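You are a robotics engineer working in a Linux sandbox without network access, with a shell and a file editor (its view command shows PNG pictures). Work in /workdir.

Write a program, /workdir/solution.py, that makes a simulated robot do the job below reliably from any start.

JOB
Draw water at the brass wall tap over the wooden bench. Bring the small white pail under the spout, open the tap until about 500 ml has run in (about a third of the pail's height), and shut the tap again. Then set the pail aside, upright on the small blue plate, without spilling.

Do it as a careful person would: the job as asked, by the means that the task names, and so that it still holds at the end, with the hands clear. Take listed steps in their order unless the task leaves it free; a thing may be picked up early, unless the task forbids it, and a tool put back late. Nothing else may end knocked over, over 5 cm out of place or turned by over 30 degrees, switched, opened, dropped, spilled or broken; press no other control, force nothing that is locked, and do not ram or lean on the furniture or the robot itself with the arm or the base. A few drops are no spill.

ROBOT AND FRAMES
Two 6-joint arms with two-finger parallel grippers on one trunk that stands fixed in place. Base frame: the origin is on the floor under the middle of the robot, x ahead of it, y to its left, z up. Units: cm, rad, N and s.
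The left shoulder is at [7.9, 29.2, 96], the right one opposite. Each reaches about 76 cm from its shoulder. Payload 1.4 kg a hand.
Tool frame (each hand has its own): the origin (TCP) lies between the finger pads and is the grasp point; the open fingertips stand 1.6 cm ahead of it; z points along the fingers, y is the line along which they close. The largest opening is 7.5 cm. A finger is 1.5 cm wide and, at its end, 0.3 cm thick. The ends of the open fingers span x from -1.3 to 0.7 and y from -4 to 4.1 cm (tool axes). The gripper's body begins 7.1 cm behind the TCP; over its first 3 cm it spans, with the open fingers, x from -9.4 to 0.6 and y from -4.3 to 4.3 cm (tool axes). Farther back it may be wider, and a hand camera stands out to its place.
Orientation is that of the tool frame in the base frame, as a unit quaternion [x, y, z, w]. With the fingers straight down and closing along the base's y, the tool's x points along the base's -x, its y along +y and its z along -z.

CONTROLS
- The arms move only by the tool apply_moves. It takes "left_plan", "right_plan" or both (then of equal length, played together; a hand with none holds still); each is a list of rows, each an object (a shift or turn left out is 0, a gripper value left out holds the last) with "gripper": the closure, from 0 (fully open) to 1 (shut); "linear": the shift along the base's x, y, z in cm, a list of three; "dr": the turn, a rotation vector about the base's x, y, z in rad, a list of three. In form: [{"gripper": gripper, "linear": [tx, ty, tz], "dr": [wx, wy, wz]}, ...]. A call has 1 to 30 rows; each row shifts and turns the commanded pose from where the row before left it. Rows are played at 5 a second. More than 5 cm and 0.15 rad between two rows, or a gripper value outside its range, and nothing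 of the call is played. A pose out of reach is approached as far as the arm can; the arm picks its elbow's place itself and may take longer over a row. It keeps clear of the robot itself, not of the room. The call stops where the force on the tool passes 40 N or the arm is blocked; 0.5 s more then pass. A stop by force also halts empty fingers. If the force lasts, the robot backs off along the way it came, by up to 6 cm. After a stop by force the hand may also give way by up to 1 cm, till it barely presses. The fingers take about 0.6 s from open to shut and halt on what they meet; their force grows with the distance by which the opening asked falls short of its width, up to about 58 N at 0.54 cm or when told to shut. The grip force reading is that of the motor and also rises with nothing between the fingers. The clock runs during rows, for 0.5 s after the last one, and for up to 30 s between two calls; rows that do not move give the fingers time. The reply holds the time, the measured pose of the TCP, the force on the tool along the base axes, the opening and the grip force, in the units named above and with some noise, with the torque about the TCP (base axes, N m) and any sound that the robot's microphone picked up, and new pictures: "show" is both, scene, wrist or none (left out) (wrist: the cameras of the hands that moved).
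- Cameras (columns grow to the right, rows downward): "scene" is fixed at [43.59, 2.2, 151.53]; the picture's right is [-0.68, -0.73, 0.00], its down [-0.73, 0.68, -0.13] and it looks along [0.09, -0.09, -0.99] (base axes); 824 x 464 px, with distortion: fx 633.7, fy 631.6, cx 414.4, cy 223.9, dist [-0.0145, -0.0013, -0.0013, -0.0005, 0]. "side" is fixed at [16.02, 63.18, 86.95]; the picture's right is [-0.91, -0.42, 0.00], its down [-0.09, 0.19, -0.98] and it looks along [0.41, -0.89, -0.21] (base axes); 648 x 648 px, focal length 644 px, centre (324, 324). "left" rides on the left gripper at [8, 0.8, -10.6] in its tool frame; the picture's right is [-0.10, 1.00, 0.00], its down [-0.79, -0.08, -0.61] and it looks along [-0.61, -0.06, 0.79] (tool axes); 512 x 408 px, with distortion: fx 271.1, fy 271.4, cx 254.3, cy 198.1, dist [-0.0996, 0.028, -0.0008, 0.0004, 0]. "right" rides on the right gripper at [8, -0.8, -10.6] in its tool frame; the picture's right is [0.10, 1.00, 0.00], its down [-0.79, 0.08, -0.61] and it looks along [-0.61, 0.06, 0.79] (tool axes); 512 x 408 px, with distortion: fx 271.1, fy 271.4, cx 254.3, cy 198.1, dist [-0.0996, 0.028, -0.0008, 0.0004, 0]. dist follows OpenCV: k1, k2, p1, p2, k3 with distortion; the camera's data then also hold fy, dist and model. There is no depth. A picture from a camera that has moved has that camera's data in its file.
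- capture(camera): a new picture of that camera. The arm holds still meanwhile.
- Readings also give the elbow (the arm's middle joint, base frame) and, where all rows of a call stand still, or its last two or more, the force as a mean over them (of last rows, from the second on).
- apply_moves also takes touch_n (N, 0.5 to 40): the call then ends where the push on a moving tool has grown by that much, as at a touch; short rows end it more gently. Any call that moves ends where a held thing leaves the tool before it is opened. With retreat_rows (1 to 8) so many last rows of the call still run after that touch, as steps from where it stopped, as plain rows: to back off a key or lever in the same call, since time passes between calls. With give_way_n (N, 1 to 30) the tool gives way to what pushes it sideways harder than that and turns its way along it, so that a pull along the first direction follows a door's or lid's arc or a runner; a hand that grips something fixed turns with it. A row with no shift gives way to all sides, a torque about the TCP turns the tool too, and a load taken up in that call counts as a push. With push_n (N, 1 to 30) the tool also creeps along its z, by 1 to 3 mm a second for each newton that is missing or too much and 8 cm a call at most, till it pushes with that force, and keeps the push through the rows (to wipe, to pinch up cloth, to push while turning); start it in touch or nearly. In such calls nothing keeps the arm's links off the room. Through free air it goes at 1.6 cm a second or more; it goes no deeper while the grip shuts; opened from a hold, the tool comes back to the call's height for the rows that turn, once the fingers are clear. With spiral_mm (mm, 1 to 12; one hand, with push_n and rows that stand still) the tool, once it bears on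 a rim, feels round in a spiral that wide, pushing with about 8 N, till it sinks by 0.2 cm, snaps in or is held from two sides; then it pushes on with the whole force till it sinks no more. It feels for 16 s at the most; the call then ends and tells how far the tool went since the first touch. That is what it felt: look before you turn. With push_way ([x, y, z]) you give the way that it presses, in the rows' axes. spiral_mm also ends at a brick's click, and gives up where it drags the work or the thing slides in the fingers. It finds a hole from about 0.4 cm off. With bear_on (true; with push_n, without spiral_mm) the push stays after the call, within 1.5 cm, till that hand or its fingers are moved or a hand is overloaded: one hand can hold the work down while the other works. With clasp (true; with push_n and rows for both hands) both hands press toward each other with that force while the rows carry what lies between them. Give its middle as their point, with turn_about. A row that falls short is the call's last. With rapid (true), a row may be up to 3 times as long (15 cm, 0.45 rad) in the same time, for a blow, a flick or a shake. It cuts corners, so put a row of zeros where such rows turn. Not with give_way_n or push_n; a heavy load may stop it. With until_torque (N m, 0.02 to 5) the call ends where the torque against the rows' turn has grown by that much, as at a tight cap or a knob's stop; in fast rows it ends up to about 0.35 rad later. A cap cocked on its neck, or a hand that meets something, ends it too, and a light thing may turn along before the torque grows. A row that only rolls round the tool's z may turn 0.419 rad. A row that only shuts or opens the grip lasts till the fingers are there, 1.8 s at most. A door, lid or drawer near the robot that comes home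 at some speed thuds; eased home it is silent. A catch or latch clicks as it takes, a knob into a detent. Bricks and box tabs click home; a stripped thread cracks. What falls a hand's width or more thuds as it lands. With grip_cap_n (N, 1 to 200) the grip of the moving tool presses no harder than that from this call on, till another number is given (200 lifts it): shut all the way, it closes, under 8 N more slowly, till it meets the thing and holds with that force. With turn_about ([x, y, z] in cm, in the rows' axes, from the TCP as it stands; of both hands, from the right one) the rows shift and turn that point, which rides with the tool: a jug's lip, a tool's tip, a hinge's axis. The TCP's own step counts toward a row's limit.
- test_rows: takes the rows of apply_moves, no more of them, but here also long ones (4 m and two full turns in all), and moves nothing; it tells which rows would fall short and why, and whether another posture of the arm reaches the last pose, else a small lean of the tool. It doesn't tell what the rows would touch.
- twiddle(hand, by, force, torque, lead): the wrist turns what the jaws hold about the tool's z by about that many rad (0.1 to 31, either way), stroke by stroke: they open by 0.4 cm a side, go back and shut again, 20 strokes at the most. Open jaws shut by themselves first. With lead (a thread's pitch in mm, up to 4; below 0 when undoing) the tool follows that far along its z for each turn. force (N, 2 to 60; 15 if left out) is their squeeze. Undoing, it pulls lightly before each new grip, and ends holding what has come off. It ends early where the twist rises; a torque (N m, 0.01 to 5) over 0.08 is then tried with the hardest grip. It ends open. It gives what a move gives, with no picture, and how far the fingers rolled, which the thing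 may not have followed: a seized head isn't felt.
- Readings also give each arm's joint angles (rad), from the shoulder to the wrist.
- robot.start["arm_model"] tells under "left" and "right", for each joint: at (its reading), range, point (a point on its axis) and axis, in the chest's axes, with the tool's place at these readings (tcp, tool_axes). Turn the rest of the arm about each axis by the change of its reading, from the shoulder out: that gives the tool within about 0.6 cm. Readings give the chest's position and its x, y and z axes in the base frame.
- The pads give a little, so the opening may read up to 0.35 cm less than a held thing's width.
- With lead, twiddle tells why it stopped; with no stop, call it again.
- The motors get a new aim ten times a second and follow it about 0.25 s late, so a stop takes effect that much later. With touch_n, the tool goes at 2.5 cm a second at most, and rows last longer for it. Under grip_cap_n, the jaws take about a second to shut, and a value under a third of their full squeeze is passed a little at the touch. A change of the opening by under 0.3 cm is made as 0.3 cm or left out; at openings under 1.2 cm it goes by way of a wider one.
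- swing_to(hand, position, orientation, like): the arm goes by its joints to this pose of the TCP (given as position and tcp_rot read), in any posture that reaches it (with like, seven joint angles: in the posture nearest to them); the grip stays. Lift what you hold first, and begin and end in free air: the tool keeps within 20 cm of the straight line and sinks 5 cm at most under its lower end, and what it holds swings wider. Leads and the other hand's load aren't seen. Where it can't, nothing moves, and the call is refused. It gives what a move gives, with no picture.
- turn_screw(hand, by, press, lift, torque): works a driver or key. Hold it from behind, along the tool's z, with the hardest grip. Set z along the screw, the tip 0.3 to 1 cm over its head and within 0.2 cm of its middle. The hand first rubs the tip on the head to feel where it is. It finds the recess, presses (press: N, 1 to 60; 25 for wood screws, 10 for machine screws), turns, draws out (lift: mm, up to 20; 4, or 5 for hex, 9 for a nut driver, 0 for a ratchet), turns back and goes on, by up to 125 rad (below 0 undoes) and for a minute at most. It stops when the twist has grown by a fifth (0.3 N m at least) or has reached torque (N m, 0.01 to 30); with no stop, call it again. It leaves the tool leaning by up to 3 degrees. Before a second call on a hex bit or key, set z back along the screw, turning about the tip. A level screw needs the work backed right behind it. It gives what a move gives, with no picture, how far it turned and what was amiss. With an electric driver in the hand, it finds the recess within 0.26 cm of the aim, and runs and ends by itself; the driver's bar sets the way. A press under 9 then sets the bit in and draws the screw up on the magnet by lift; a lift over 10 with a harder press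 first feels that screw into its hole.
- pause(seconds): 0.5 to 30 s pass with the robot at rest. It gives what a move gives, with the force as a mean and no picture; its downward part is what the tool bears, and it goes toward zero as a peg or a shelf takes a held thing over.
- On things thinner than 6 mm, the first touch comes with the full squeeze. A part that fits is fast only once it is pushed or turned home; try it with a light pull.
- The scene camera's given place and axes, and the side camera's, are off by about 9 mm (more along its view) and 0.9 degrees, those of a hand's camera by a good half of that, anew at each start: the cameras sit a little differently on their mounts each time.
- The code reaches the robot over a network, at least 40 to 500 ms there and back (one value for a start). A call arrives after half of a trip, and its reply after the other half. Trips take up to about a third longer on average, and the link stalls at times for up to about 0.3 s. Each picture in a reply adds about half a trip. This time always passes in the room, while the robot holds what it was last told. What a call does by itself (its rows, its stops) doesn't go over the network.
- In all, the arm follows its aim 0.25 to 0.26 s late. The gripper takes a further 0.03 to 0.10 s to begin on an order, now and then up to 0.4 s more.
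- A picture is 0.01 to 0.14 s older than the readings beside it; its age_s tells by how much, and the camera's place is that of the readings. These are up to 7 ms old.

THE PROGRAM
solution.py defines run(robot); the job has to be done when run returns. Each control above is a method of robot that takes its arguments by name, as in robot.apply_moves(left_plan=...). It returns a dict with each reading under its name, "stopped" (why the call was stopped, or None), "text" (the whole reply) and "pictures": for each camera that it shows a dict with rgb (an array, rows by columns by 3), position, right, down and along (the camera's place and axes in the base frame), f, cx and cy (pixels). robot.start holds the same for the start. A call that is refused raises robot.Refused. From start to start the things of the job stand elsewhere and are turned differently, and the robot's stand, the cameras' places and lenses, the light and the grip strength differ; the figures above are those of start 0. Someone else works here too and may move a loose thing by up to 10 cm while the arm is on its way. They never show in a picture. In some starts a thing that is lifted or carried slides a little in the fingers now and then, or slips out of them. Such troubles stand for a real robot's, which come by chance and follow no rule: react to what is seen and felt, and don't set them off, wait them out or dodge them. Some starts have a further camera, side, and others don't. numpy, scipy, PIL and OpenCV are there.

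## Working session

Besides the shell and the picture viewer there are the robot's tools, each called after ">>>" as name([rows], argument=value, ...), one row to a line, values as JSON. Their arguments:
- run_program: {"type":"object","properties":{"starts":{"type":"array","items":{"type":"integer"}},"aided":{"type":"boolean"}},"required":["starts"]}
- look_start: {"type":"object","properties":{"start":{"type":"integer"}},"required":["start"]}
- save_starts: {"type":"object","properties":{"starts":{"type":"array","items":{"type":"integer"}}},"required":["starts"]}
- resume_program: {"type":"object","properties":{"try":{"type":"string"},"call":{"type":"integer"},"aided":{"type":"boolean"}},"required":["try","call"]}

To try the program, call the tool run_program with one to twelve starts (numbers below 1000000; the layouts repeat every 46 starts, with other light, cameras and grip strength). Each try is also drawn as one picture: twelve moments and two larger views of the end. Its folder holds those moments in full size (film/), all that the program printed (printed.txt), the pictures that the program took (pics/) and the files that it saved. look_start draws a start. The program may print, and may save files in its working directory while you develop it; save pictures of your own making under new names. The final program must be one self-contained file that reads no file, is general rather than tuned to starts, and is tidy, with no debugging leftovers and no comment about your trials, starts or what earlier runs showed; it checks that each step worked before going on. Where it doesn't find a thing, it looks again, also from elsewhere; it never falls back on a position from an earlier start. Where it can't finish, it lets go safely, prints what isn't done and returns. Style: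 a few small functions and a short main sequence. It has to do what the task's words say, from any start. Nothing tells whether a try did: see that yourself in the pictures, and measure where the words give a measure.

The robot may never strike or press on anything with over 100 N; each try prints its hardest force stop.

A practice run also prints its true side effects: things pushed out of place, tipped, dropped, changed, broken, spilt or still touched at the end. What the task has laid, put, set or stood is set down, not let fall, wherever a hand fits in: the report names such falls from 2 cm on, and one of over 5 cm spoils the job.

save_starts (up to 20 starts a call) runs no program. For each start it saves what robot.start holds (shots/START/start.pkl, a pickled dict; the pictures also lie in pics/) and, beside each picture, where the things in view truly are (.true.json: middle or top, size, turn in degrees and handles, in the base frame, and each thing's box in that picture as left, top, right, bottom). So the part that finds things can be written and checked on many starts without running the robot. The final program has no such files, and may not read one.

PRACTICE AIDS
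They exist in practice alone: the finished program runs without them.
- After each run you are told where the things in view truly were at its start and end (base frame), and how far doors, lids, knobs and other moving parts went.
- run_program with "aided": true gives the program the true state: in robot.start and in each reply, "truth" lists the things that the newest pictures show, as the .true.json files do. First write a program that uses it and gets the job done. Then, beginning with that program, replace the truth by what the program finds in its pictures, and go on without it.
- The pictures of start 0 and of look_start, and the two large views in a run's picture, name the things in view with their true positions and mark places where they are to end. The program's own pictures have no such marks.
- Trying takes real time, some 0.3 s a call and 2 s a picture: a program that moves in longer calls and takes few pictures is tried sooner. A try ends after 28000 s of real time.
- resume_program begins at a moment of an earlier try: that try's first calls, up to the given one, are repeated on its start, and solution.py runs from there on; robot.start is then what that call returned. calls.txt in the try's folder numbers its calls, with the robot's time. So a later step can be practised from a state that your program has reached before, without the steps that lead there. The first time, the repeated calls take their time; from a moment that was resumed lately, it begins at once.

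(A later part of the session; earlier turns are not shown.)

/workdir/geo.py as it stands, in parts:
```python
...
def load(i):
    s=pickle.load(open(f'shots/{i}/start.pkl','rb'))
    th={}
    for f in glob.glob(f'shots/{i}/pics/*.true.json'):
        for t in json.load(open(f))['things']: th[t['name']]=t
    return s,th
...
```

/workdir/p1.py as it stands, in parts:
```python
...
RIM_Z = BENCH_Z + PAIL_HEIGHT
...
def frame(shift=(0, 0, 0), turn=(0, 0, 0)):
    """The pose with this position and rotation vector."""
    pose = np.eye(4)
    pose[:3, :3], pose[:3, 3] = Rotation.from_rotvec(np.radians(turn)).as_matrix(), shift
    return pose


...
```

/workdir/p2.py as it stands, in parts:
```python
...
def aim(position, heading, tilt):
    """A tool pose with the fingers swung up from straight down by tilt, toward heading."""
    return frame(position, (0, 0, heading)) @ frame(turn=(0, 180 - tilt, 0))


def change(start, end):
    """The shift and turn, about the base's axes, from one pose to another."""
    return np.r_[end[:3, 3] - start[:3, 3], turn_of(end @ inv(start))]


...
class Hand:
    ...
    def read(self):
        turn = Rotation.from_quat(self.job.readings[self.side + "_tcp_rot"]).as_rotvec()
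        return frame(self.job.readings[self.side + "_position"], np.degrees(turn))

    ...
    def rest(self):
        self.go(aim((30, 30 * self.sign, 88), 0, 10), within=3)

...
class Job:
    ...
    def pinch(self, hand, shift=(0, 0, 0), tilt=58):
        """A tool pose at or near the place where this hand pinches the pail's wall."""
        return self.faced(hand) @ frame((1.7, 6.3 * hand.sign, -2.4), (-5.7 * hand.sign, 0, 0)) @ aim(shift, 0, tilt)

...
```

```bash
cd /workdir && cat dbg.py; cat sh.sh; cat runs/057_start6010/printed.txt; cat runs/057_start6010/calls.txt | head -150
```

```text
# ---- debugging appendix
import pickle, sys, traceback
np.set_printoptions(precision=2, suppress=True, linewidth=200)
TR = {}; LOG = []; N = [0, 0]
def _caller():
    return '<'.join(f.name for f in traceback.extract_stack()[::-1][2:7] if f.name not in ('_go','_follow','_look','_play','_run','<module>','run','see','go','nudge','bring','_bring','<lambda>'))
_note0 = Job.note
def _note(self, reply):
    N[0] += 1
    ex = [l for l in reply['text'].split('\n') if not l.startswith(('left_', 'right_', 'chest', 'clock', 'stops so far')) and 'joints allow' not in l]
    if ex or reply['stopped']: print('    TEXT', N[0], reply['stopped'], str(ex)[:330])
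    if reply.get('pictures'): TR.update({t['name']: t for t in reply.get('truth') or []}); self.fresh = [t['name'] for t in reply.get('truth') or []]
    if reply.get('pictures') and self.right.width < 2 and self.right.load is None and 'tap head' in self.fresh: print('    HEAD', N[0], reply['clock'], TR['tap head']['now'])
    if reply.get('pictures'): N[1] += 1
    return _note0(self, reply)
Job.note = _note
_follow0 = Hand.follow
def _follow(self, poses, *a, **k):
    st = _follow0(self, poses, *a, **k); R = self.read(); s = self.side; r = self.job.readings
    print(' %3d %s t%.1f' % (N[0], s[0], r['clock']), _caller()[:22], 'to', poses[-1][:3, 3], 'err', R[:3, 3] - poses[-1][:3, 3], turn_of(R @ inv(poses[-1])).round(1), 'F', r[s + '_ft_force'], 'w', self.width, 'el', r[s + '_joint angles'][3], 'ht %.0f/%.0f' % (bearing(R[:2, 2]), np.degrees(np.arccos(-R[2, 2]))), 'lag', change(R, self.command).round(1), 'slack %.1f' % norm(self.slack[:3]) if self.slack.any() else '')
    return st
Hand.follow = _follow
_bring0 = Hand.bring
def _bring(self, *a):
    ok = _bring0(self, *a)
    if not ok: print('LEVEL held up', N[0], _caller()[:20])
    return ok
Hand.bring = _bring
_grip0 = Hand.grip
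def _grip(self, w, *a):
    _grip0(self, w, *a); print(' %3d %s grip' % (N[0], self.side[0]), w, '->', self.width, self.job.readings[self.side + '_finger_force'])
Hand.grip = _grip
SH = {}; TIP = [None]
_fit0 = fit
def fit(view, camera, things, *a):
    out = _fit0(view, camera, things, *a); SH[things[-1].name] = round(out[1], 2); return out
_tips0 = find_fingertips
def find_fingertips(*a):
    TIP[0] = _tips0(*a); return TIP[0]
_gauge0 = gauge; JOB = [None]
def gauge(view, pail):
    g = _gauge0(view, pail); j = JOB[0]
    print('LEVEL %.1f s, timed %.0f, gauge %.0f lean %.1f off %.1f' % (j.volume / FLOW, j.volume, g, pail.lean, apart(pail.at, j.plate.at))); return g
_look0 = Job.look
def _look(self, hand, *a):
    prior = dict(fix=hand.fix.copy(), things=[(t.state.copy(), t.doubt.copy()) for t in (self.tap, self.plate, self.pail)], side=hand.side, names=[t.name for t in a[0]], sway=(a[1:] or [2.5])[0])
    SH.clear(); TIP[0] = None; JOB[0] = self
    v = _look0(self, hand, *a)
    prior.update(n=N[0], k=N[1], read=hand.read(), width=hand.width, who=_caller(), clock=self.readings['clock'], truth={k: TR[k] for k in self.fresh}, post=[t.state.copy() for t in (self.tap, self.plate, self.pail)], camera=v.camera, tips=np.median(hand.tips or [np.zeros(3)], axis=0))
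    LOG.append(prior)
    T = hand.read() @ hand.fix
    print('LOOK %d %s t%.1f' % (N[0], hand.side, self.readings['clock']), _caller()[:30], {k: float(x) for k, x in SH.items()}, 'fix', T[:3, 3] - hand.read()[:3, 3], turn_of(T @ inv(hand.read())), 'tips', TIP[0])
    off = np.array(TR['tap head']['centre'][:2] + [0]) - [*self.tap.at[:2], 0] if 'tap head' in TR else np.zeros(3)
    o = '        '
    if self.tap in v.seen: o += 'head %.1f (true %s) anchor %s ' % (self.tap.state[5], TR.get('tap head', {}).get('now'), off[:2])
    if self.plate in v.seen: o += 'plate %s true %s ' % ((self.plate.at + off)[:2], TR.get('side plate', {}).get('centre'))
    if self.pail in v.seen:
        P = frame(self.pail.at, self.pail.state[3:]); t = TR.get('small berry pail', {})
        o += 'pail %s lean %.1f true %s %s' % (P[:3, 3] - 7 * P[:3, 2] + off, np.degrees(np.arccos(P[2, 2])), t.get('centre'), t.get('tilt'))
    print(o)
    if 'check_shut' in _caller()[:12]: print('LEVEL head %.1f' % self.tap.state[5])
    return v
Job.look = _look
_short0 = Job.shortfall
def _short(self):
    s = _short0(self); T = self.right.read() @ self.right.fix
    print('LEVEL angle seen %.1f head %.1f r %.1f true %s share %s' % (SIGHTED - s, bearing(T[:2, 2]), apart(T[:3, 3], self.tap.at), TR.get('tap head', {}).get('now') if 'tap head' in self.fresh else None, SH.get('tap'))); return s
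Job.shortfall = _short
_run = run
def run(robot):
    TR.clear(); LOG.clear(); N[:] = [0, 0]
    TR.update({t['name']: t for t in robot.start.get('truth') or []})
    import contextlib, time; t0 = time.time(); c0 = time.process_time()
    with open('log.txt', 'w') as f, contextlib.redirect_stdout(f):
        try: _run(robot)
        except Exception: traceback.print_exc(file=sys.stdout)
    print(''.join(l for l in open('log.txt') if l.startswith(('Setback', 'Trace', '  File', 'LEVEL', 'Done', 'NOT')) or 'Error' in l)[-1100:])
    import resource; print('real %.0f s, cpu %.0f s, %d MB' % (time.time() - t0, time.process_time() - c0, resource.getrusage(0).ru_maxrss / 1024))
    pickle.dump(LOG, open('log.pkl', 'wb'))
#!/bin/bash
# sh.sh run from to : compact log lines for calls in a range
awk -v a=$2 -v b=$3 '{n=($1=="LOOK"||$1=="TEXT"||$1=="HEAD")?$2:$1; if(n+0>0)c=n+0; if(c>=a&&c<=b)print}' runs/$1/log.txt | grep -v " watch<\| rest<\|stops so far" | sed -E 's/ +/ /g; s/\[ /[/g; s/ \]/]/g; s/ tips None//; s/anchor \[[^]]*\] //' | cut -c1-${4:-200}
Setback: the pail was held up on its way.
Setback: tap, plate and pail were not all found.
Setback: tap, plate and pail were not all found.
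Setback: tap, plate and pail were not all found.
Setback: tap, plate and pail were not all found.
Setback: tap, plate and pail were not all found.
Setback: tap, plate and pail were not all found.
Setback: tap, plate and pail were not all found.
Setback: tap, plate and pail were not all found.
Setback: tap, plate and pail were not all found.
Setback: tap, plate and pail were not all found.
Setback: tap, plate and pail were not all found.
NOT DONE: drawing about 500 ml, standing the pail on the plate.
1 3.1 s apply_moves
2 5.5 s apply_moves
3 6.5 s apply_moves
4 11.5 s apply_moves
5 12.5 s apply_moves
6 17.6 s apply_moves
7 18.6 s apply_moves
8 21.8 s apply_moves
9 23.0 s apply_moves
10 25.6 s apply_moves
11 26.6 s apply_moves
12 29.4 s apply_moves
13 30.4 s apply_moves
14 33.5 s apply_moves
15 34.6 s apply_moves
16 38.9 s apply_moves
17 40.4 s apply_moves
18 42.0 s apply_moves
19 43.4 s apply_moves
20 45.2 s apply_moves
21 46.7 s apply_moves
22 47.9 s apply_moves
23 49.1 s apply_moves
24 50.3 s apply_moves
25 51.9 s apply_moves
26 55.1 s apply_moves
27 56.8 s apply_moves
28 58.0 s apply_moves
29 59.6 s apply_moves
30 60.8 s apply_moves
31 61.8 s apply_moves
32 63.0 s apply_moves
33 64.0 s apply_moves
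34 65.0 s apply_moves
35 66.1 s apply_moves
36 67.2 s apply_moves
37 68.4 s apply_moves
38 69.4 s apply_moves
39 70.4 s apply_moves
40 71.4 s apply_moves
41 78.1 s apply_moves
42 79.0 s apply_moves
43 80.2 s apply_moves
44 81.3 s apply_moves
45 87.5 s apply_moves
46 88.6 s apply_moves
47 89.5 s apply_moves
48 90.5 s apply_moves
49 96.6 s apply_moves
50 97.5 s apply_moves
51 98.6 s apply_moves
52 99.6 s apply_moves
53 105.6 s apply_moves
54 106.6 s apply_moves
55 107.6 s apply_moves
56 108.7 s apply_moves
57 109.7 s apply_moves
58 115.3 s apply_moves
59 116.3 s apply_moves
60 117.5 s apply_moves
61 118.5 s apply_moves
62 124.4 s apply_moves
63 125.5 s apply_moves
64 126.5 s apply_moves
65 127.5 s apply_moves
66 133.3 s apply_moves
67 134.3 s apply_moves
68 135.3 s apply_moves
69 136.3 s apply_moves
70 142.7 s apply_moves
71 143.8 s apply_moves
72 144.7 s apply_moves
73 145.8 s apply_moves
74 146.8 s apply_moves
75 153.0 s apply_moves
76 154.3 s apply_moves
77 155.3 s apply_moves
78 156.3 s apply_moves
79 162.9 s apply_moves
80 163.9 s apply_moves
81 164.8 s apply_moves
82 165.8 s apply_moves
83 172.2 s apply_moves
84 173.2 s apply_moves
85 174.2 s apply_moves
86 175.2 s apply_moves
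87 181.9 s apply_moves
88 182.9 s apply_moves
89 183.9 s apply_moves
90 184.9 s apply_moves
91 185.9 s apply_moves
92 192.5 s apply_moves
93 193.7 s apply_moves
94 194.7 s apply_moves
95 195.7 s apply_moves
96 202.2 s apply_moves
97 203.3 s apply_moves
98 204.3 s apply_moves
99 205.3 s apply_moves
100 211.7 s apply_moves
101 212.6 s apply_moves
102 213.7 s apply_moves
103 214.7 s apply_moves
104 221.2 s apply_moves
105 222.4 s apply_moves
106 223.4 s apply_moves
107 224.5 s apply_moves
108 225.5 s apply_moves
109 231.8 s apply_moves
110 232.8 s apply_moves
111 234.0 s apply_moves
112 235.0 s apply_moves
113 241.5 s apply_moves
114 242.5 s apply_moves
115 243.5 s apply_moves
116 244.5 s apply_moves
117 250.9 s apply_moves
118 251.9 s apply_moves
119 252.9 s apply_moves
120 253.9 s apply_moves
121 260.6 s apply_moves
122 261.8 s apply_moves
123 262.8 s apply_moves
124 263.8 s apply_moves
125 264.8 s apply_moves
126 271.3 s apply_moves
127 272.4 s apply_moves
128 273.4 s apply_moves
129 274.4 s apply_moves
130 280.9 s apply_moves
131 281.9 s apply_moves
132 282.9 s apply_moves
133 283.9 s apply_moves
134 290.2 s apply_moves
135 291.3 s apply_moves
136 292.5 s apply_moves
137 293.5 s apply_moves
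138 300.2 s apply_moves
139 301.2 s apply_moves
140 302.3 s apply_moves
141 303.2 s apply_moves
142 304.2 s apply_moves
143 310.7 s apply_moves
144 311.8 s apply_moves
145 312.8 s apply_moves
146 313.8 s apply_moves
147 320.3 s apply_moves
148 321.2 s apply_moves
149 322.2 s apply_moves
150 323.3 s apply_moves
```

```bash
cd /workdir && cat p1.py p2.py dbg.py > solution.py && echo ok
```

```text
ok
```

>>> run_program(starts=[6010], aided=true)

```text
start 6010: the program ran to its end; ended at 357 s after 186 calls; force stops 0; side effects: none; picture: runs/058_start6010/film.png
truly, at the start (base frame, cm): small berry pail middle [35.9, -34.6, 52.0], turned -81.0 degrees; side plate middle [39.3, -3.9, 46.2], turned 25.0 degrees; shower flow control middle [58.9, -27.5, 104.0], turned to 0.0 degrees (shut 0.0, open 90.0); tap head middle [59.1, -5.0, 73.5], turned to 0.0 degrees (shut 0.0, open 85.0); shower heat control middle [58.9, -52.5, 104.0], turned to 0.0 degrees (shut 0.0, open 180.0)
truly, at the end (base frame, cm): small berry pail middle [40.1, -5.1, 52.7], turned -43.0 degrees; side plate middle [40.0, -5.0, 46.2], turned 28.0 degrees; shower flow control middle [58.9, -27.5, 104.0], turned to 0.0 degrees (shut 0.0, open 90.0); tap head middle [59.1, -5.0, 73.5], turned to -0.0 degrees (shut 0.0, open 85.0); shower heat control middle [58.9, -52.5, 104.0], turned to 0.0 degrees (shut 0.0, open 180.0)
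truly, parts that move: shower flow control turns from 0 (shut) to 90 (open) degrees: 0 at the start, 0 to 0 on the way, 0 at the end; tap head turns from 0 (shut) to 85 (open) degrees: 0 at the start, 0 to 30.6 on the way, -0 at the end; shower heat control turns from 0 (shut) to 180 (open) degrees: 0 at the start, 0 to 0 on the way, 0 at the end
LEVEL angle seen 26.5 head 29.5 r 3.5 true 30.3 share 0.69
LEVEL head -0.3
LEVEL 12.9 s, timed 299, gauge 308 lean 9.1 off 12.0
LEVEL angle seen 26.4 head 29.2 r 3.7 true 29.8 share 0.71
LEVEL head -3.9
LEVEL 22.0 s, timed 510, gauge 523 lean 1.1 off 12.0
LEVEL 22.0 s, timed 510, gauge 512 lean 2.0 off 0.3
Done: the pail stands on the plate with about 510 ml.

real 594 s, cpu 24 s, 158 MB
```

```bash
cd /workdir && ./sh.sh 058_start6010 1 75 230
```

```text
LOOK 3 right t6.5 survey<locate<work {'tap': 0.93, 'plate': 1.0, 'pail': 0.38} fix [-0.2 -0.45 -0.05] [-2.8 1.74 -0.31]
 head 0.0 (true 0.0) plate [39.39 -3.92] true [39.3, -3.9, 46.2] 
LOOK 5 right t11.9 survey<locate<work {'tap': 0.82, 'plate': 0.66, 'pail': 0.24} fix [0.37 -0.45 -0.6] [-3.77 1.54 -0.59]
 head 0.0 (true 0.0) plate [39.58 -3.8] true [39.3, -3.9, 46.2] 
LOOK 7 right t17.5 survey<locate<work {'tap': 0.1, 'plate': 1.0, 'pail': 0.97} fix [0.01 -0.28 0.17] [-0.81 2.99 -0.2]
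 plate [39.17 -3.99] true [39.3, -3.9, 46.2] pail [35.16 -34.55 51.91] lean 0.4 true [35.9, -34.6, 52.0] 0
 9 r grip 6 -> 6.01 0.0
 10 r t24.1 approach<take<fetch<wo to [34.87 -41.21 69.61] err [-0.24 0.01 -0.18] [-0.3 1. -0.8] F [-1.3, 0.7, 1.7] w 6.01 el 2.419 ht 23/31 lag [0.1 -0.1 -0. 0.2 -0.4 0.3] 
LOOK 11 right t25.1 approach<take<fetch<work {'tap': 0.7, 'plate': 0.93, 'pail': 0.9} fix [0.29 0.17 1.03] [-0.01 1.28 0.58] tips [-0.14 -0.41 -0.41]
 head 0.0 (true 0.0) plate [39.03 -4.78] true [39.3, -3.9, 46.2] pail [35.69 -34.61 52.57] lean 1.3 true [35.9, -34.6, 52.0] 0
 12 r t27.7 approach<take<fetch<wo to [34.82 -41.09 62.74] err [0.14 -0.19 0.12] [0.2 -0.9 0.5] F [-1.3, -0.5, 3.7] w 6.01 el 2.337 ht 22/31 lag [-0.1 0.1 -0.2 -0. 0.4 -0.1] 
LOOK 13 right t28.7 approach<take<fetch<work {'tap': 0.73, 'plate': 0.49, 'pail': 0.81} fix [-0.01 -0.29 0.91] [0.3 1.51 0.12] tips [-0.07 -0.44 -0.41]
 head 0.0 (true 0.0) plate [39.08 -5.08] true [39.3, -3.9, 46.2] pail [35.53 -34.56 52.48] lean 0.4 true [35.9, -34.6, 52.0] 0
 14 r t33.2 take<fetch<work to [39.69 -40.95 56.36] err [0.09 -0.17 0.13] [-0.5 0.1 -0.4] F [-1.0, -0.1, 1.1] w 6.01 el 2.173 ht 15/60 lag [-0.1 0.3 -0.3 0.6 0.3 0.4] 
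 15 r grip 0 -> 1.14 58.1
 16 r t36.3 take to [39.97 -41.08 58.68] err [-0.69 0.48 -0.98] [0.6 1.3 0.1] F [-1.3, 1.5, -5.7] w 1.14 el 2.231 ht 16/59 lag [0.3 -0.2 0.5 -0. -0.3 -0.] 
 17 r t37.7 take to [39.97 -41.08 58.68] err [-0.12 -0.09 -0.15] [0.1 0.6 -0.1] F [-0.1, 0.4, -3.7] w 1.14 el 2.239 ht 15/59 lag [0.5 -0.1 0.6 -0.2 -1. 0.1] 
 18 r t39.5 carry to [38.49 -38.56 58.58] err [-0.04 -0.22 0.13] [-0.1 0.3 -0.9] F [-0.1, 0.0, -4.1] w 1.14 el 2.297 ht 20/59 lag [0.5 0.1 0.5 0.1 -1.2 1.] 
 19 r t41.5 carry to [37.09 -35.89 58.63] err [0.52 -0.25 0.33] [-0.4 -0.6 0.2] F [0.3, -0.2, -1.6] w 1.14 el 2.332 ht 27/60 lag [-0. 0.3 0.2 0.6 -0.6 0.8] 
 20 r t42.9 carry to [37.09 -35.89 58.63] err [0.09 0. 0.12] [-0.1 -0.4 0.2] F [0.4, -1.4, 0.8] w 1.14 el 2.337 ht 27/60 lag [-0.1 0.3 0. 0.7 -0.2 0.6] 
 21 r t44.6 carry to [35.64 -33.18 58.68] err [-0.04 0.03 -0.05] [-0.2 -0.1 0.2] F [-0.7, 0.6, -1.2] w 1.14 el 2.381 ht 33/60 lag [-0.1 0.3 0.1 1. -0. 0.4] 
 22 r t46.6 carry to [34.84 -29.95 58.7] err [0.01 -0.09 -0.17] [0.3 0.5 -0.5] F [0.8, -1.9, 0.0] w 1.14 el 2.395 ht 40/60 lag [-0.1 0.4 0.3 0.7 -0.3 0.9] 
 23 r t48.6 carry to [33.98 -26.71 58.76] err [-0.17 0.13 -0.13] [0.1 0.1 -0.] F [-0.7, 0.8, -3.7] w 1.14 el 2.416 ht 47/60 lag [0.1 0.3 0.4 0.7 -0.4 0.9] 
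 24 r t50.6 carry to [33.03 -23.41 58.83] err [-0.21 -0.11 -0.06] [-0.1 0.4 -0.] F [-0.5, -0.5, -3.2] w 1.14 el 2.428 ht 55/60 lag [0.3 0.4 0.5 0.8 -0.7 0.9] 
 25 r t52.6 carry to [32.49 -20.1 59.46] err [-0.08 0.23 -0.03] [0.3 -0.3 0.6] F [-0.3, -2.0, -5.4] w 1.14 el 2.435 ht 62/60 lag [0.4 0.1 0.5 0.6 -0.3 0.4] 
 26 r t54.6 carry to [32.07 -16.66 60.16] err [0.12 -0.15 0.08] [0.3 0.2 -0.1] F [-1.2, -0.5, -3.4] w 1.14 el 2.431 ht 68/60 lag [0.3 0.3 0.4 0.3 -0.5 0.5] 
 27 r t56.6 carry to [31.56 -13.21 60.86] err [-0.04 0.01 -0.07] [-0.1 0. 0.] F [-1.9, -0.2, -3.4] w 1.14 el 2.417 ht 75/60 lag [0.3 0.3 0.5 0.5 -0.4 0.5] 
 28 r t58.5 carry to [31.61 -10.38 60.85] err [-0.15 -0.03 -0.] [-0.1 -0.2 0.3] F [-1.4, -2.1, -2.7] w 1.14 el 2.386 ht 77/60 lag [0.4 0.3 0.5 0.7 -0.2 0.1] 
 29 r t60.3 carry to [31.68 -7.55 60.92] err [0.04 0.04 -0.07] [-0. 0.2 -0.2] F [-0.2, -1.4, -1.1] w 1.14 el 2.334 ht 79/60 lag [0.4 0.3 0.5 0.7 -0.4 0.3] 
 30 r t62.1 carry to [31.75 -4.73 60.98] err [-0.02 -0.2 -0.08] [-0.1 0.2 0.] F [-2.3, -0.1, -4.9] w 1.14 el 2.285 ht 81/60 lag [0.4 0.5 0.6 0.8 -0.5 0.3] 
 31 r t63.7 carry to [32.48 -2.75 60.93] err [0.06 0.14 0.14] [-0. -0.1 0.5] F [-0.6, -1.4, 1.6] w 1.14 el 2.236 ht 80/60 lag [0.4 0.3 0.5 0.8 -0.5 -0.2] 
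 32 r t65.3 carry to [33.23 -0.57 60.95] err [0.44 0.18 0.45] [0.5 -0.8 -0.1] F [-0.5, -0.5, 2.9] w 1.14 el 2.185 ht 76/60 lag [-0.1 0.1 0. 0.3 0.3 -0.1] 
 33 r t66.7 carry to [33.23 -0.57 60.95] err [0.11 0.11 0.11] [0. -0.3 -0.2] F [0.2, -0.7, 2.2] w 1.14 el 2.185 ht 77/60 lag [-0.2 0. -0.1 0.3 0.6 0.] 
 34 r t68.3 carry to [33.96 1.61 60.98] err [0.08 -0.12 -0.03] [0.4 0.1 0.2] F [0.8, -1.8, 2.7] w 1.14 el 2.126 ht 75/60 lag [-0.3 0.2 -0. -0. 0.5 -0.2] 
 35 r t70.0 carry to [35.25 3.15 60.96] err [-0.04 -0.12 -0.09] [-0.6 -0. -0.4] F [-0.8, -0.6, 0.1] w 1.14 el 2.07 ht 71/60 lag [-0.2 0.3 0. 0.6 0.5 0.2] 
 36 r t71.6 carry to [36.44 4.82 60.97] err [-0.05 0.01 0.09] [0.2 0.1 0.3] F [-0.1, -2.2, -1.0] w 1.14 el 2.005 ht 68/60 lag [-0.2 0.3 -0.1 0.4 0.4 -0.1] 
 37 r t73.2 carry to [37.6 6.48 60.98] err [-0.1 -0.02 -0.12] [0.1 0.3 0.2] F [-0.5, -1.4, 1.1] w 1.14 el 1.932 ht 65/60 lag [-0.1 0.3 0.1 0.4 0.1 -0.3] 
 38 r t74.9 carry to [39.09 7.61 60.52] err [-0.09 -0.01 -0.16] [-0.3 -0.1 -0.2] F [-0.4, -1.2, 3.3] w 1.14 el 1.848 ht 60/60 lag [0. 0.3 0.2 0.7 0.1 -0.1] 
 39 r t76.6 carry to [40.64 8.76 60.18] err [0.12 -0.03 0.22] [0.1 0.1 0.1] F [-1.7, -2.8, 3.6] w 1.14 el 1.763 ht 57/60 lag [-0.1 0.3 0. 0.6 -0.1 -0.2] 
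 40 r t78.2 carry to [42.16 9.92 59.84] err [0.06 -0.03 -0.08] [-0.2 -0.2 -0.] F [-2.4, -3.0, 2.5] w 1.14 el 1.662 ht 52/60 lag [-0.2 0.4 0.1 0.8 0.1 -0.2] 
 41 r t81.8 set_down<fetch<work to [42.21 9.89 54.68] err [1.26 2.11 3.14] [4.2 -1.8 0.4] F [-3.1, -4.5, 14.3] w 1.12 el 1.478 ht 54/64 lag [-1.4 -1.7 -3. -3.4 1.9 -0.6] 
 42 r t84.0 relax<set_down<fetch<w to [43.47 12. 57.82] err [0.19 0.04 0.23] [0.3 -0.1 -0.2] F [-1.6, -2.8, 2.7] w 1.14 el 1.478 ht 53/65 lag [-0.2 -0. -0.2 -0.3 0.1 0.2] 
 43 r grip 4.5 -> 4.53 0.0
 44 r t87.6 let_go<set_down<fetch< to [40.53 7.71 64.76] err [-0.52 -0.3 -1.2] [-0.9 1. 0.1] F [1.1, 2.3, -4.2] w 4.53 el 1.936 ht 54/63 lag [0.3 0.2 1. 0.7 -1. 0.1] 
 45 r grip 7.5 -> 7.5 0.2
 48 l grip 6 -> 6.01 0.0
 49 l t99.3 approach<take<fetch<wo to [38.77 17.27 69.73] err [0.02 0.25 0.24] [-0.1 0.1 0.5] F [-0.8, 1.2, 1.6] w 6.01 el 2.225 ht -62/29 lag [0. -0.2 -0.2 -0.3 -0.4 -0.6] 
LOOK 50 left t100.3 approach<take<fetch<work {'tap': 0.91, 'plate': 0.43, 'pail': 0.82} fix [0.69 -0.31 0.71] [2.67 -2.9 -1.43] tips [-0.22 -0.22 -0.46]
 head -0.0 (true 0.0) plate [39.03 -3.29] true [39.3, -3.9, 46.2] pail [39.08 12.81 52.1] lean 0.5 true [39.2, 12.6, 52.0] 0
 51 l t103.4 approach<take<fetch<wo to [40.7 17.21 63.07] err [-0.04 -0.44 0.15] [-0.1 -0.4 -0.9] F [-1.8, 0.3, 3.1] w 6.01 el 2.082 ht -60/30 lag [0.1 0.3 -0.3 -0.1 -0. 0.4] 
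LOOK 52 left t104.5 approach<take<fetch<work {'tap': 0.5, 'plate': 0.11, 'pail': 0.93} fix [0.78 -0.19 0.6] [2.69 -2.93 -2.2] tips [-0.22 -0.23 -0.43]
 head -0.0 (true 0.0) pail [39.08 13.34 52.18] lean 0.9 true [39.2, 12.6, 52.0] 0
 53 l t109.2 take<fetch<work to [44.73 15.65 56.] err [0.29 0.27 -0.01] [-0.1 -0.3 0.6] F [1.3, 1.6, 3.6] w 6.01 el 1.97 ht -48/59 lag [-0.2 -0. -0.3 -0.2 0.4 -0.3] 
 54 l grip 0 -> 1.01 58.0
 55 l t112.2 take to [45. 15.92 58.22] err [-0.84 0.17 -0.91] [0.3 0.8 0.2] F [-0.1, -0.5, -7.5] w 1.01 el 2.046 ht -49/58 lag [0.6 -0.2 0.6 -0.4 -0.4 -0.3] 
 56 l t113.7 take to [45. 15.92 58.22] err [-0.21 0.03 -0.19] [0.4 0.9 -0.1] F [-1.1, -0.4, -7.0] w 1.01 el 2.046 ht -49/58 lag [0.8 -0.2 0.8 -0.9 -1.3 -0.2] 
 57 l t115.2 take to [44.97 15.92 60.46] err [0.17 -0.01 0.02] [0. -0.4 -0.1] F [0.3, -0.9, -4.1] w 1.01 el 2.108 ht -49/59 lag [0.6 -0.2 0.8 -0.9 -0.9 -0.1] 
 58 l t116.8 carry to [46.1 14.11 60.51] err [-0.24 0.12 0.06] [-0. 0.2 -0.3] F [-1.5, 1.5, -2.4] w 1.01 el 2.086 ht -47/59 lag [0.9 -0.3 0.7 -0.8 -1.2 0.2] 
 59 l t118.4 carry to [47.04 12.3 60.54] err [0.43 -0.03 0.37] [-0.1 -0.4 -0.] F [-0.7, 1.3, -0.4] w 1.01 el 2.032 ht -43/59 lag [0.5 -0.3 0.3 -0.6 -0.8 0.3] 
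 60 l t120.4 carry to [47.74 11.23 60.72] err [0.15 -0.03 0.13] [0.4 0. -0.] F [-1.4, 0.5, 2.3] w 1.01 el 2.026 ht -36/59 lag [0.3 -0.3 0.2 -0.9 -0.9 0.3] 
 61 l t122.4 carry to [47.94 10.12 60.54] err [0. 0.08 -0.02] [-0.1 -0.3 -0.] F [0.0, 2.1, 2.3] w 1.01 el 2.018 ht -30/59 lag [0.3 -0.3 0.2 -0.7 -0.8 0.3] 
 62 l t124.2 carry to [48.22 9.31 60.72] err [-0.55 0.19 -0.77] [0.6 0.4 0.1] F [-1.5, 1.0, -3.5] w 1.01 el 2.0 ht -23/57 lag [0.9 -0.5 1. -1.2 -1.2 0.2] 
 63 l t125.7 carry to [48.22 9.31 60.72] err [-0.11 0.12 -0.23] [0.3 0.5 0.4] F [-2.2, 0.2, -0.4] w 1.01 el 1.998 ht -23/57 lag [1. -0.7 1.2 -1.6 -1.7 -0.1] 
 64 l t127.4 carry to [48.47 8.36 60.93] err [-0.03 0.11 -0.] [-0. -0.1 -0.7] F [0.0, 1.1, -3.1] w 1.01 el 1.976 ht -18/56 lag [1. -0.8 1.2 -1.4 -1.7 0.5] 
 65 l t129.4 hold to [48.34 8.13 60.97] err [-0.07 0.05 -0.02] [-0.1 -0.2 0.1] F [-0.4, 0.9, -4.1] w 1.01 el 1.944 ht -12/53 lag [1.1 -0.8 1.3 -1.1 -1.6 0.4] 
 66 l t131.4 hold to [48.22 7.73 61.06] err [0.02 0.09 -0.02] [0.4 -0. 0.1] F [-0.7, 1.8, -4.7] w 1.01 el 1.881 ht -5/49 lag [1. -0.9 1.3 -1.3 -1.7 0.2] 
 67 l t133.3 hold to [48.1 7.26 61.21] err [0.09 -0.08 0.1] [-0. 0.1 -0.4] F [0.4, 2.3, -3.2] w 1.01 el 1.803 ht 2/46 lag [1. -0.8 1.2 -1.2 -1.9 0.6] 
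LOOK 69 right t137.3 hold<carry<fill<work {'tap': 0.86, 'plate': 0.28, 'pail': 0.58} fix [0.08 -0.92 -0.11] [-3.15 0.86 -0.59]
 head -0.0 (true 0.0) pail [46.84 2.73 56.35] lean 10.3 true [46.0, 2.0, 57.1] 13
 70 l t139.9 hold to [46.85 6.8 62.14] err [0. -0.06 -0.07] [-0.3 -0.2 0.1] F [-0.9, 1.9, -4.5] w 1.01 el 1.772 ht 7/43 lag [0.9 -0.7 1.2 -1. -1.7 0.3] 
LOOK 71 right t140.9 hold<carry<fill<work {'tap': 0.89, 'plate': 0.24, 'pail': 0.63} fix [0.2 -0.88 -0.17] [-3.13 0.87 -0.61]
 head 0.0 (true 0.0) pail [45.45 2.84 56.52] lean 15.5 true [44.4, 1.9, 57.6] 19
 72 l t143.6 hold to [47.35 6.02 62.51] err [0.67 -0.43 1.05] [-0.7 -1.1 -0.4] F [-2.5, 3.2, 0.3] w 1.01 el 1.606 ht 14/41 lag [0.2 -0.3 0.2 -0.1 -0.6 0.5] 
 73 l t145.0 hold to [47.35 6.02 62.51] err [0.18 -0.17 0.37] [-0.1 -0.5 0.2] F [-0.9, 1.5, 1.8] w 1.01 el 1.599 ht 15/40 lag [0.1 -0.2 -0.2 -0. -0.1 0.3] 
 74 l t147.0 hold to [47.89 5.23 62.98] err [0.04 0.01 0.01] [-0.3 0.2 -0.] F [-3.1, 2.9, 2.2] w 1.01 el 1.389 ht 24/38 lag [0. -0.2 -0.2 0.4 -0.3 0.3] 
LOOK 75 right t148.2 hold<carry<fill<work {'tap': 0.91, 'plate': 0.24, 'pail': 0.48} fix [0.14 -0.88 -0.14] [-3.11 0.88 -0.62]
 head 0.0 (true 0.0) pail [46.11 1.64 57.84] lean 27.3 true [45.3, 0.8, 58.2] 29
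```

```bash
cd /workdir && ls runs/057_start6010 | head; cat reach.py | head -60; cat kin.py | head -80
```

```text
calls.txt
film
film.png
pics
printed.txt
solution.py
import pickle,numpy as np
from sol_dev import *
np.set_printoptions(precision=1,suppress=True,linewidth=200)
st=pickle.load(open('shots/0/start.pkl','rb'))
class R: start=st
L=pickle.load(open('L.pkl','rb'))
for n,pail,plate,tap in L:
    j=Job(R); j.tap.state[:2]=tap; j.plate.state[:2]=plate
    worst=(0,)
    bad=0;tot=0
    for dx in range(-10,11):
        for dy in range(-10,11):
            p=np.array(pail[:2])+(dx,dy)
            if dx*dx+dy*dy>100 or p[0]>tap[0]-1.3 or norm(p-plate)<15: continue
            j.pail.state[:2]=p
            s=[h.stretch(j.pinch(h,(0,0,0),58)) for h in (j.left,j.right)]
            tot+=1; bad+=min(s)>REACH+1
            worst=max(worst,(round(min(s),1),*p.round(1),round(norm(p-j.spout()),1),np.round(s,1).tolist()))
    print(n,np.round(pail,1),tap,'bad %d/%d'%(bad,tot),[float(x) if np.isscalar(x) else x for x in worst])
import numpy as np,pickle
from scipy.spatial.transform import Rotation as Rot
from scipy.optimize import least_squares
def fk(m,q,full=False):
    R=np.eye(3);t=np.zeros(3);pts=[]
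    for a,p,q0,qi in zip(m['axis'],m['point'],m['at'],q):
        a=np.array(a);p=np.array(p); pts.append(R@p+t+[0,0,96])
        Rj=Rot.from_rotvec(a*(qi-q0)).as_matrix()
        t=R@(p-Rj@p)+t; R=R@Rj
    P=R@np.array(m['tcp'])+t+[0,0,96]; A=R@np.array(m['tool_axes']).T
    return (P,A,pts) if full else (P,A)
def tool(heading,tilt,roll=0):
    base=np.diag([-1.,1,-1])
    return (Rot.from_euler('z',heading,degrees=True)*Rot.from_euler('y',-tilt,degrees=True)).as_matrix()@base@Rot.from_euler('z',roll,degrees=True).as_matrix()
def ik(m,P,A,q0=None):
    idx=[0,1,3,4,5,6]; rg=np.array(m['range'])[idx]
    q=np.array(m['at'] if q0 is None else q0,float)
    def f(x):
        q[idx]=x; p,a=fk(m,q); return np.r_[p-P,30*Rot.from_matrix(a@A.T).as_rotvec()]
    r=least_squares(f,np.clip(q[idx],rg[:,0]+1e-3,rg[:,1]-1e-3),bounds=(rg[:,0],rg[:,1]))
    q[idx]=r.x; return q,np.linalg.norm(r.fun)
if __name__=='__main__':
    s=pickle.load(open('shots/0/start.pkl','rb')); M=s['arm_model']
    np.set_printoptions(precision=2,suppress=True,linewidth=150)
    m=M['right']
    for e in (0.035,0.2,0.4,0.6,0.8,1.0):
        q=np.array(m['at']);q[3]=e; P,A,pts=fk(m,q,True); print(e,np.linalg.norm(pts[4]-pts[1]))
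    for side in('right','left'):
      for T in [(69.1,5),(69.1,0),(64.1,5),(64.1,-5),(59.1,5),(59.1,-5)]:
        for tilt in (45,60,70,80,90):
            o=f'{side} {T} tilt {tilt}: '
            for h in ((0,15,30,45,60) if side=='right' else (-45,-30,-15,0,15,30)):
                P=np.array([T[0]-3*np.cos(np.radians(h)),T[1]-3*np.sin(np.radians(h)),74.4])
                q,e=ik(M[side],P,tool(h,tilt)); o+=f' h{h}: {"%.2f"%q[3] if e<0.05 else "X%.1f"%e}'
            print(o)
```

```bash
cd /workdir && cat > exp_stuck.py <<'EOF'
import numpy as np
def run(robot):
    r = robot.start
    print(r['text'][:1500])
    for k in ('right_position','right_tcp_rot','right_joint angles','right_elbow','right_grip_width'): print(k, r[k])
    for sh in ([0,0,1.5],[-1.5,0,0],[1.5,0,0],[0,1.5,0],[0,-1.5,0]):
        t = robot.test_rows(right_plan=[{'linear':sh}]*4)
        print(sh, t['text'][:500])
EOF
cp exp_stuck.py solution.py; python - <<'EOF'
import pickle,numpy as np
s=pickle.load(open('shots/0/start.pkl','rb')); M=s['arm_model']
for k,v in M['right'].items(): print(k, np.round(v,2).tolist() if not isinstance(v,str) else v)
EOF
```

```text
at [0.53, 0.25, 0.0, 1.56, 1.33, 1.56, 0.53]
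range [[-2.58, 3.02], [-1.54, 2.06], [0.0, 0.0], [0.03, 3.05], [-1.54, 1.54], [0.03, 3.11], [-2.06, 2.06]]
point [[6.0, -30.0, -4.09], [7.73, -28.99, 0.0], [7.73, -28.99, 0.0], [13.33, -25.72, 25.59], [35.12, -13.01, 25.76], [38.56, -11.01, 18.38], [35.15, -12.97, 14.83]]
axis [[0.0, 0.0, 1.0], [-0.5, 0.86, 0.0], [0.0, 0.0, 0.0], [-0.5, 0.86, 0.0], [-0.5, 0.86, 0.0], [-0.86, -0.5, -0.0], [0.0, 0.01, -1.0]]Traceback (most recent call last):
  File "<stdin>", line 3, in <module>
    return _wrapfunc(a, 'round', decimals=decimals, out=out)
    return _wrapit(obj, method, *args, **kwds)
    result = getattr(arr, method)(*args, **kwds)
numpy._core._exceptions._UFuncOutputCastingError: Cannot cast ufunc 'multiply' output from dtype('float64') to dtype('bool') with casting rule 'same_kind'
```

>>> resume_program(try="057_start6010", call=29)

```text
start 6010: the program ran to its end; ended at 61 s after 5 calls; force stops 0; side effects: none; picture: runs/059_start6010/film.png
truly, at the start (base frame, cm): small berry pail middle [35.9, -34.6, 52.0], turned -81.0 degrees; side plate middle [39.3, -3.9, 46.2], turned 25.0 degrees; shower flow control middle [58.9, -27.5, 104.0], turned to 0.0 degrees (shut 0.0, open 90.0); tap head middle [59.1, -5.0, 73.5], turned to 0.0 degrees (shut 0.0, open 85.0); shower heat control middle [58.9, -52.5, 104.0], turned to 0.0 degrees (shut 0.0, open 180.0)
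truly, at the end (base frame, cm): small berry pail middle [36.6, -43.2, 52.0], turned -94.0 degrees; side plate middle [39.3, -3.9, 46.2], turned 25.0 degrees; dining bench middle [44.0, -13.9, 22.5], turned -90.0 degrees
truly, parts that move: shower flow control turns from 0 (shut) to 90 (open) degrees: 0 at the start, 0 to 0 on the way, 0 at the end; tap head turns from 0 (shut) to 85 (open) degrees: 0 at the start, 0 to 0 on the way, 0 at the end; shower heat control turns from 0 (shut) to 180 (open) degrees: 0 at the start, 0 to 0 on the way, 0 at the end
clock: 59.6
left_position: [29.94, 30.02, 87.94]
left_tcp_rot: [0.0, 0.996, 0.002, 0.085]
left_ft_force: [2.1, 0.3, -0.4]
left_moment: [0.01, 0.0, 0.07]
left_grip_width: 7.5
left_finger_force: 0.0
left_joint angles: [0.002, -0.035, 0.0, 2.255, 0.752, 1.574, 0.002]
left_elbow: [7.09, 30.0, 122.4]
right_position: [33.4, -50.33, 58.95]
right_tcp_rot: [0.065, 0.864, 0.016, 0.499]
right_ft_force: [1.1, 0.3, -2.2]
right_moment: [0.07, 0.06, -0.07]
right_grip_width: 4.53
right_finger_force: 0.0
right_joint angles: [-0.929, 1.424, 0.0, 2.292, -1.405, 0.836, -0.442]
right_elbow: [22.8, -52.5, 99.89]
right hand out of reach, approached as far as the arm can: row 4 (row 4: the arm would meet the robot's body; short by 0.9 cm and 0.0 rad)
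right joints allow a turn about the tool's z of: [2.618, 0.0]
chest position: [0.0, -0.01, 95.99]
chest axes: [[1.0, 0.0, 0.0], [0.0, 1.0, 0.0], [0.0, 0.0, 1.0]]
right_position [33.4, -50.33, 58.95]
right_tcp_rot [0.065, 0.864, 0.016, 0.499]
right_joint angles [-0.929, 1.424, 0.0, 2.292, -1.405, 0.836, -0.442]
right_elbow [22.8, -52.5, 99.89]
right_grip_width 4.53
[0, 0, 1.5] right hand would fall short: row 1, 2, 3, 4 (row 1: the arm would meet the robot's body; short by 1.4 cm and 0.0 rad; no clear posture reaches the last pose from here; it does with the tool turned by [0.017, 0.262, 0.017] rad about the base axes)
[-1.5, 0, 0] right hand would fall short: row 1, 2, 3, 4 (row 1: the arm would meet the robot's body; short by 1.4 cm and 0.0 rad; no clear posture reaches the last pose from here; it does with the tool turned by [0.017, 0.262, 0.017] rad about the base axes)
[1.5, 0, 0] every row is in reach
[0, 1.5, 0] right hand would fall short: row 1, 2, 3, 4 (row 1: the arm would meet the robot's body; short by 1.4 cm and 0.0 rad; no clear posture reaches the last pose from here; it does with the tool turned by [0.017, 0.262, 0.017] rad about the base axes)
[0, -1.5, 0] every row is in reach
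```

```bash
cd /workdir && python - <<'EOF'
import pickle,numpy as np,json,glob
L=pickle.load(open('L.pkl','rb'))
for n,pail,plate,tap in L: print(n,np.round(pail,1),np.round(plate,1),tap)
for f in glob.glob('shots/30/pics/*true.json')+glob.glob('shots/30/*true.json'):
    for t in json.load(open(f)): 
        if 'bench' in t['name']: print(t)
EOF
cat exphead.py | head -30
```

```text
0 [ 51.9 -19. ] [60.9  3.4] [69.1  0. ]
1 [ 42.1 -13.6] [43.  21.5] [59.1  0. ]
2 [ 45.6 -20.1] [42.6  4.6] [59.1 -5. ]
3 [ 44.9 -15.1] [44.1  4.1] [69.1  0. ]
4 [ 58.1 -20.8] [58.5  7.9] [69.1  0. ]
5 [ 39.8 -26.3] [54.9  3.2] [64.1  0. ]
6 [ 51.3 -20.3] [47.4 11.8] [64.1  5. ]
7 [ 47.3 -28.4] [37.3  0.7] [59.1  5. ]
8 [ 43.2 -20.5] [48.6 19.8] [64.1  5. ]
9 [ 41.7 -17.6] [45.5 16.4] [64.1  5. ]
10 [ 53.1 -33.3] [50.4  5. ] [64.1  0. ]
11 [ 38.9 -25.2] [43.7 -3.1] [64.1  0. ]
12 [44.9 -7.3] [43.2 23.7] [64.1  5. ]
14 [ 44.6 -20.7] [50.   8.4] [64.1  5. ]
16 [ 60.9 -20. ] [46.3  9. ] [69.1  5. ]
17 [ 46.3 -12.6] [35.6 18.8] [59.1  5. ]
18 [ 45.8 -17.2] [52.7  7. ] [64.1  5. ]
19 [ 55.8 -29.4] [50.  14.9] [69.1  0. ]
20 [ 47.9 -23.4] [43.1  9.1] [59.1  0. ]
21 [ 51.3 -10.2] [45.1 16.2] [69.1  0. ]
23 [ 48.4 -13.9] [45.9  7.6] [64.1  0. ]
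24 [ 53.  -22.4] [53.7  3.4] [64.1  0. ]
26 [ 55.  -26.1] [42.2  3.6] [64.1 -5. ]
27 [ 44.6 -24.1] [43.   9.3] [64.1  0. ]
28 [ 40.1 -19.6] [46.3  1.9] [64.1  0. ]
29 [ 37.9 -26.2] [46.5 -1.8] [59.1  0. ]
30 [ 35.9 -34.6] [39.3 -3.9] [59.1 -5. ]
31 [ 53.9 -11.4] [51.7 12.3] [64.1  5. ]
32 [ 45.8 -22.8] [46.  6.] [59.1  0. ]
33 [ 45.4 -39.5] [51.1  1.8] [64.1 -5. ]
34 [ 50.3 -22.6] [47.9 -0.6] [64.1 -5. ]
35 [ 48.2 -22.9] [38.8 18.9] [64.1  0. ]
36 [ 34.9 -33.6] [47.3 -3.5] [59.1  0. ]
37 [ 49.7 -19.8] [46.5  7.1] [64.1 -5. ]
38 [ 38.  -40.5] [43.1  9. ] [59.1  0. ]
39 [ 54.  -23.2] [41.8 12.5] [64.1  0. ]
41 [ 54.5 -32.8] [53.7  9.9] [69.1  0. ]
42 [ 42.6 -17. ] [53.2 17.7] [64.1  5. ]
43 [ 38.6 -12. ] [46.3 11.4] [64.1  0. ]
44 [59.  -7.3] [53.  14.1] [69.1  5. ]
45 [ 32.1 -33. ] [41.2 -4.1] [59.1  0. ]
import numpy as np, json
from scipy.spatial.transform import Rotation as Rot
np.set_printoptions(precision=2,suppress=True,linewidth=170)
def tool(heading,tilt,roll=0):
    base=np.diag([-1.,1,-1])
    return (Rot.from_euler('z',heading,degrees=True)*Rot.from_euler('y',-tilt,degrees=True)).as_matrix()@base@Rot.from_euler('z',roll,degrees=True).as_matrix()
class H:
    def __init__(s,robot,side):
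        s.r=robot;s.side=side;s.last=robot.start;s.P,s.A=s.pose()
    def pose(s):
        return np.array(s.last[s.side+'_position']),Rot.from_quat(s.last[s.side+'_tcp_rot']).as_matrix()
    def go(s,P,A=None,step=2.5,rstep=0.1,grip=None,hold=0,**kw):
        A=s.A if A is None else A
        d=np.array(P,float)-s.P; w=Rot.from_matrix(A@s.A.T).as_rotvec()
        n=int(max(1,np.ceil(np.linalg.norm(d)/step),np.ceil(np.linalg.norm(w)/rstep)))
        rows=[dict(linear=(d/n).tolist(),dr=(w/n).tolist()) for _ in range(n)]+[{'linear':[0,0,0]}]*hold
        if grip is not None: rows=[dict(r,gripper=grip) for r in rows]
        s.last=s.r.apply_moves(**{s.side+'_plan':rows},**kw)
        s.P=np.array(P,float);s.A=A
        p,a=s.pose(); L=s.last
        print(s.side,'t',L['clock'],'cmd',s.P,'err',p-s.P,'rot',np.degrees(Rot.from_matrix(a@A.T).as_rotvec()),'F',L[s.side+'_ft_force'],'M',L[s.side+'_moment'],'w',L[s.side+'_grip_width'],L[s.side+'_finger_force'],L['stopped'])
        return s.lastTraceback (most recent call last):
  File "<stdin>", line 6, in <module>
TypeError: string indices must be integers, not 'str'
```

View /workdir/runs/059_start6010/film.png

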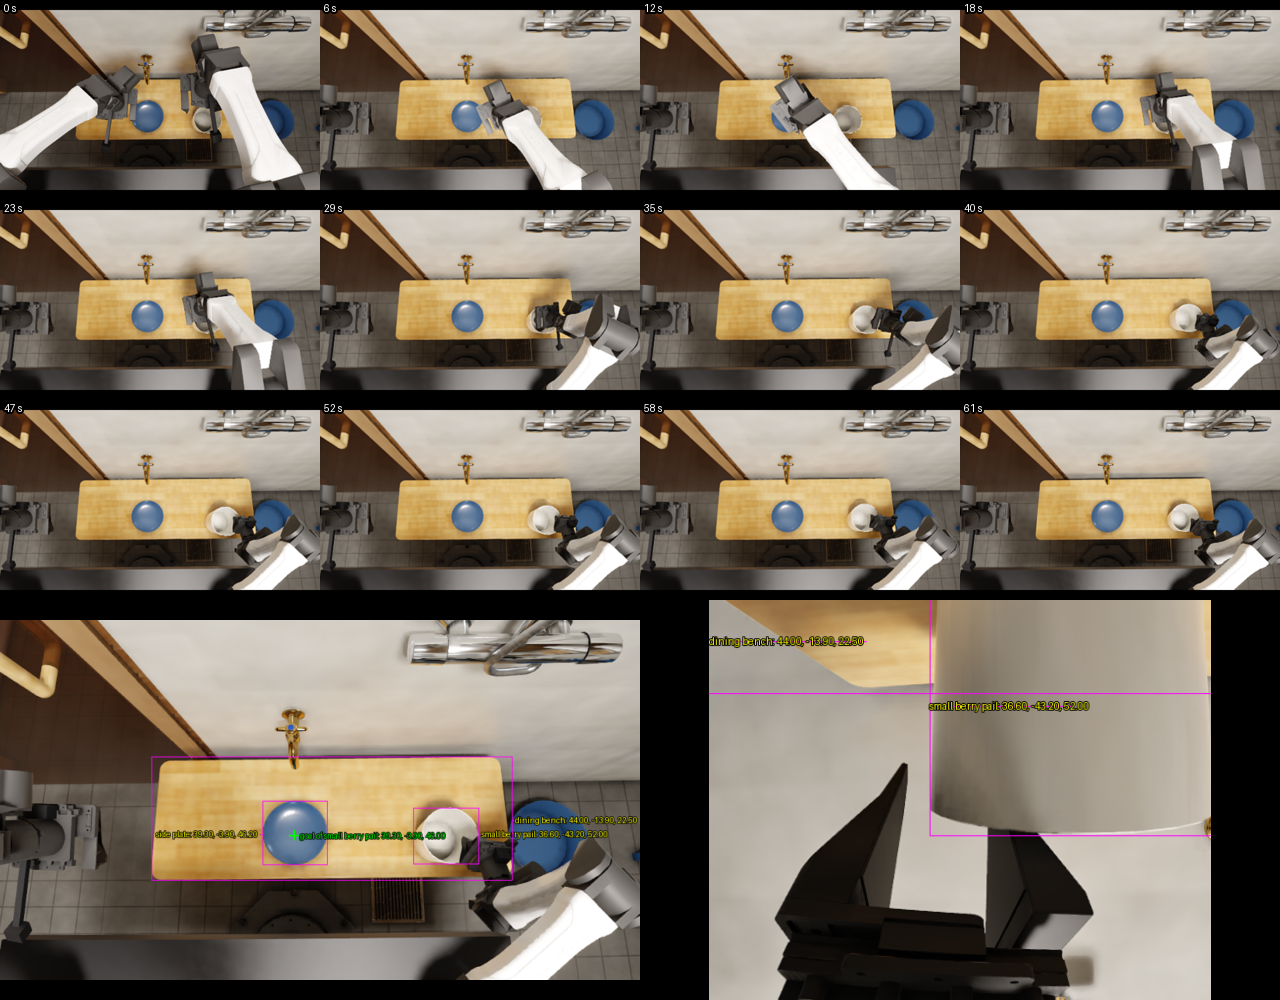

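```bash
cd /workdir && cat > exp_map.py <<'EOF'


def run(robot):
    import pickle
    job = Job(robot); hand = job.right
    hand.rest(); job.left.rest()
    job.tap.state[:2] = (59.1, -5)
    out = {}
    for x in (30, 33, 36, 40, 44):
        for y in (-52, -47, -42, -36, -30, -22, -12):
            for h in range(-20, 100, 10):
                job.pail.state[:3] = (x, y, RIM_Z)
                hand.heading = lambda place: h
                P = job.pinch(hand)
                poses = [hand.read(), job.pinch(hand, (-4, 2, 13), 28), job.pinch(hand, (-4, 2, 7), 28), job.pinch(hand, (-2, 0, 4.1), 52), P,
                         frame((0, 0, 3)) @ P, P, frame((0, 0, 4)) @ P @ frame((0, 0, -6)), aim((30, -30, 88), 0, 10)]
                rows = [{"linear": c[:3].tolist(), "dr": np.radians(c[3:]).tolist()} for c in (change(a, b) for a, b in zip(poses, poses[1:]))]
                try: t = robot.test_rows(right_plan=rows)['text']
                except robot.Refused as e: t = 'REF ' + str(e)
                out[x, y, h] = t
    pickle.dump(out, open('map.pkl', 'wb'))
EOF
cat p1.py p2.py exp_map.py > solution.py
```

```text
(no output)
```

>>> run_program(starts=[30], aided=true)

```text
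start 30: the program ran to its end; ended at 95 s after 422 calls; force stops 0; side effects: none; picture: runs/060_start30/film.png
truly, at the start (base frame, cm): small berry pail middle [35.9, -34.6, 52.0], turned -81.0 degrees; side plate middle [39.3, -3.9, 46.2], turned 25.0 degrees; shower flow control middle [58.9, -27.5, 104.0], turned to 0.0 degrees (shut 0.0, open 90.0); tap head middle [59.1, -5.0, 73.5], turned to 0.0 degrees (shut 0.0, open 85.0)
truly, at the end (base frame, cm): small berry pail middle [35.9, -34.6, 52.0], turned -81.0 degrees; side plate middle [39.3, -3.9, 46.2], turned 25.0 degrees; shower flow control middle [58.9, -27.5, 104.0], turned to 0.0 degrees (shut 0.0, open 90.0); tap head middle [59.1, -5.0, 73.5], turned to 0.0 degrees (shut 0.0, open 85.0)
truly, parts that move: shower flow control turns from 0 (shut) to 90 (open) degrees: 0 at the start, 0 to 0 on the way, 0 at the end; tap head turns from 0 (shut) to 85 (open) degrees: 0 at the start, 0 to 0 on the way, 0 at the end
```

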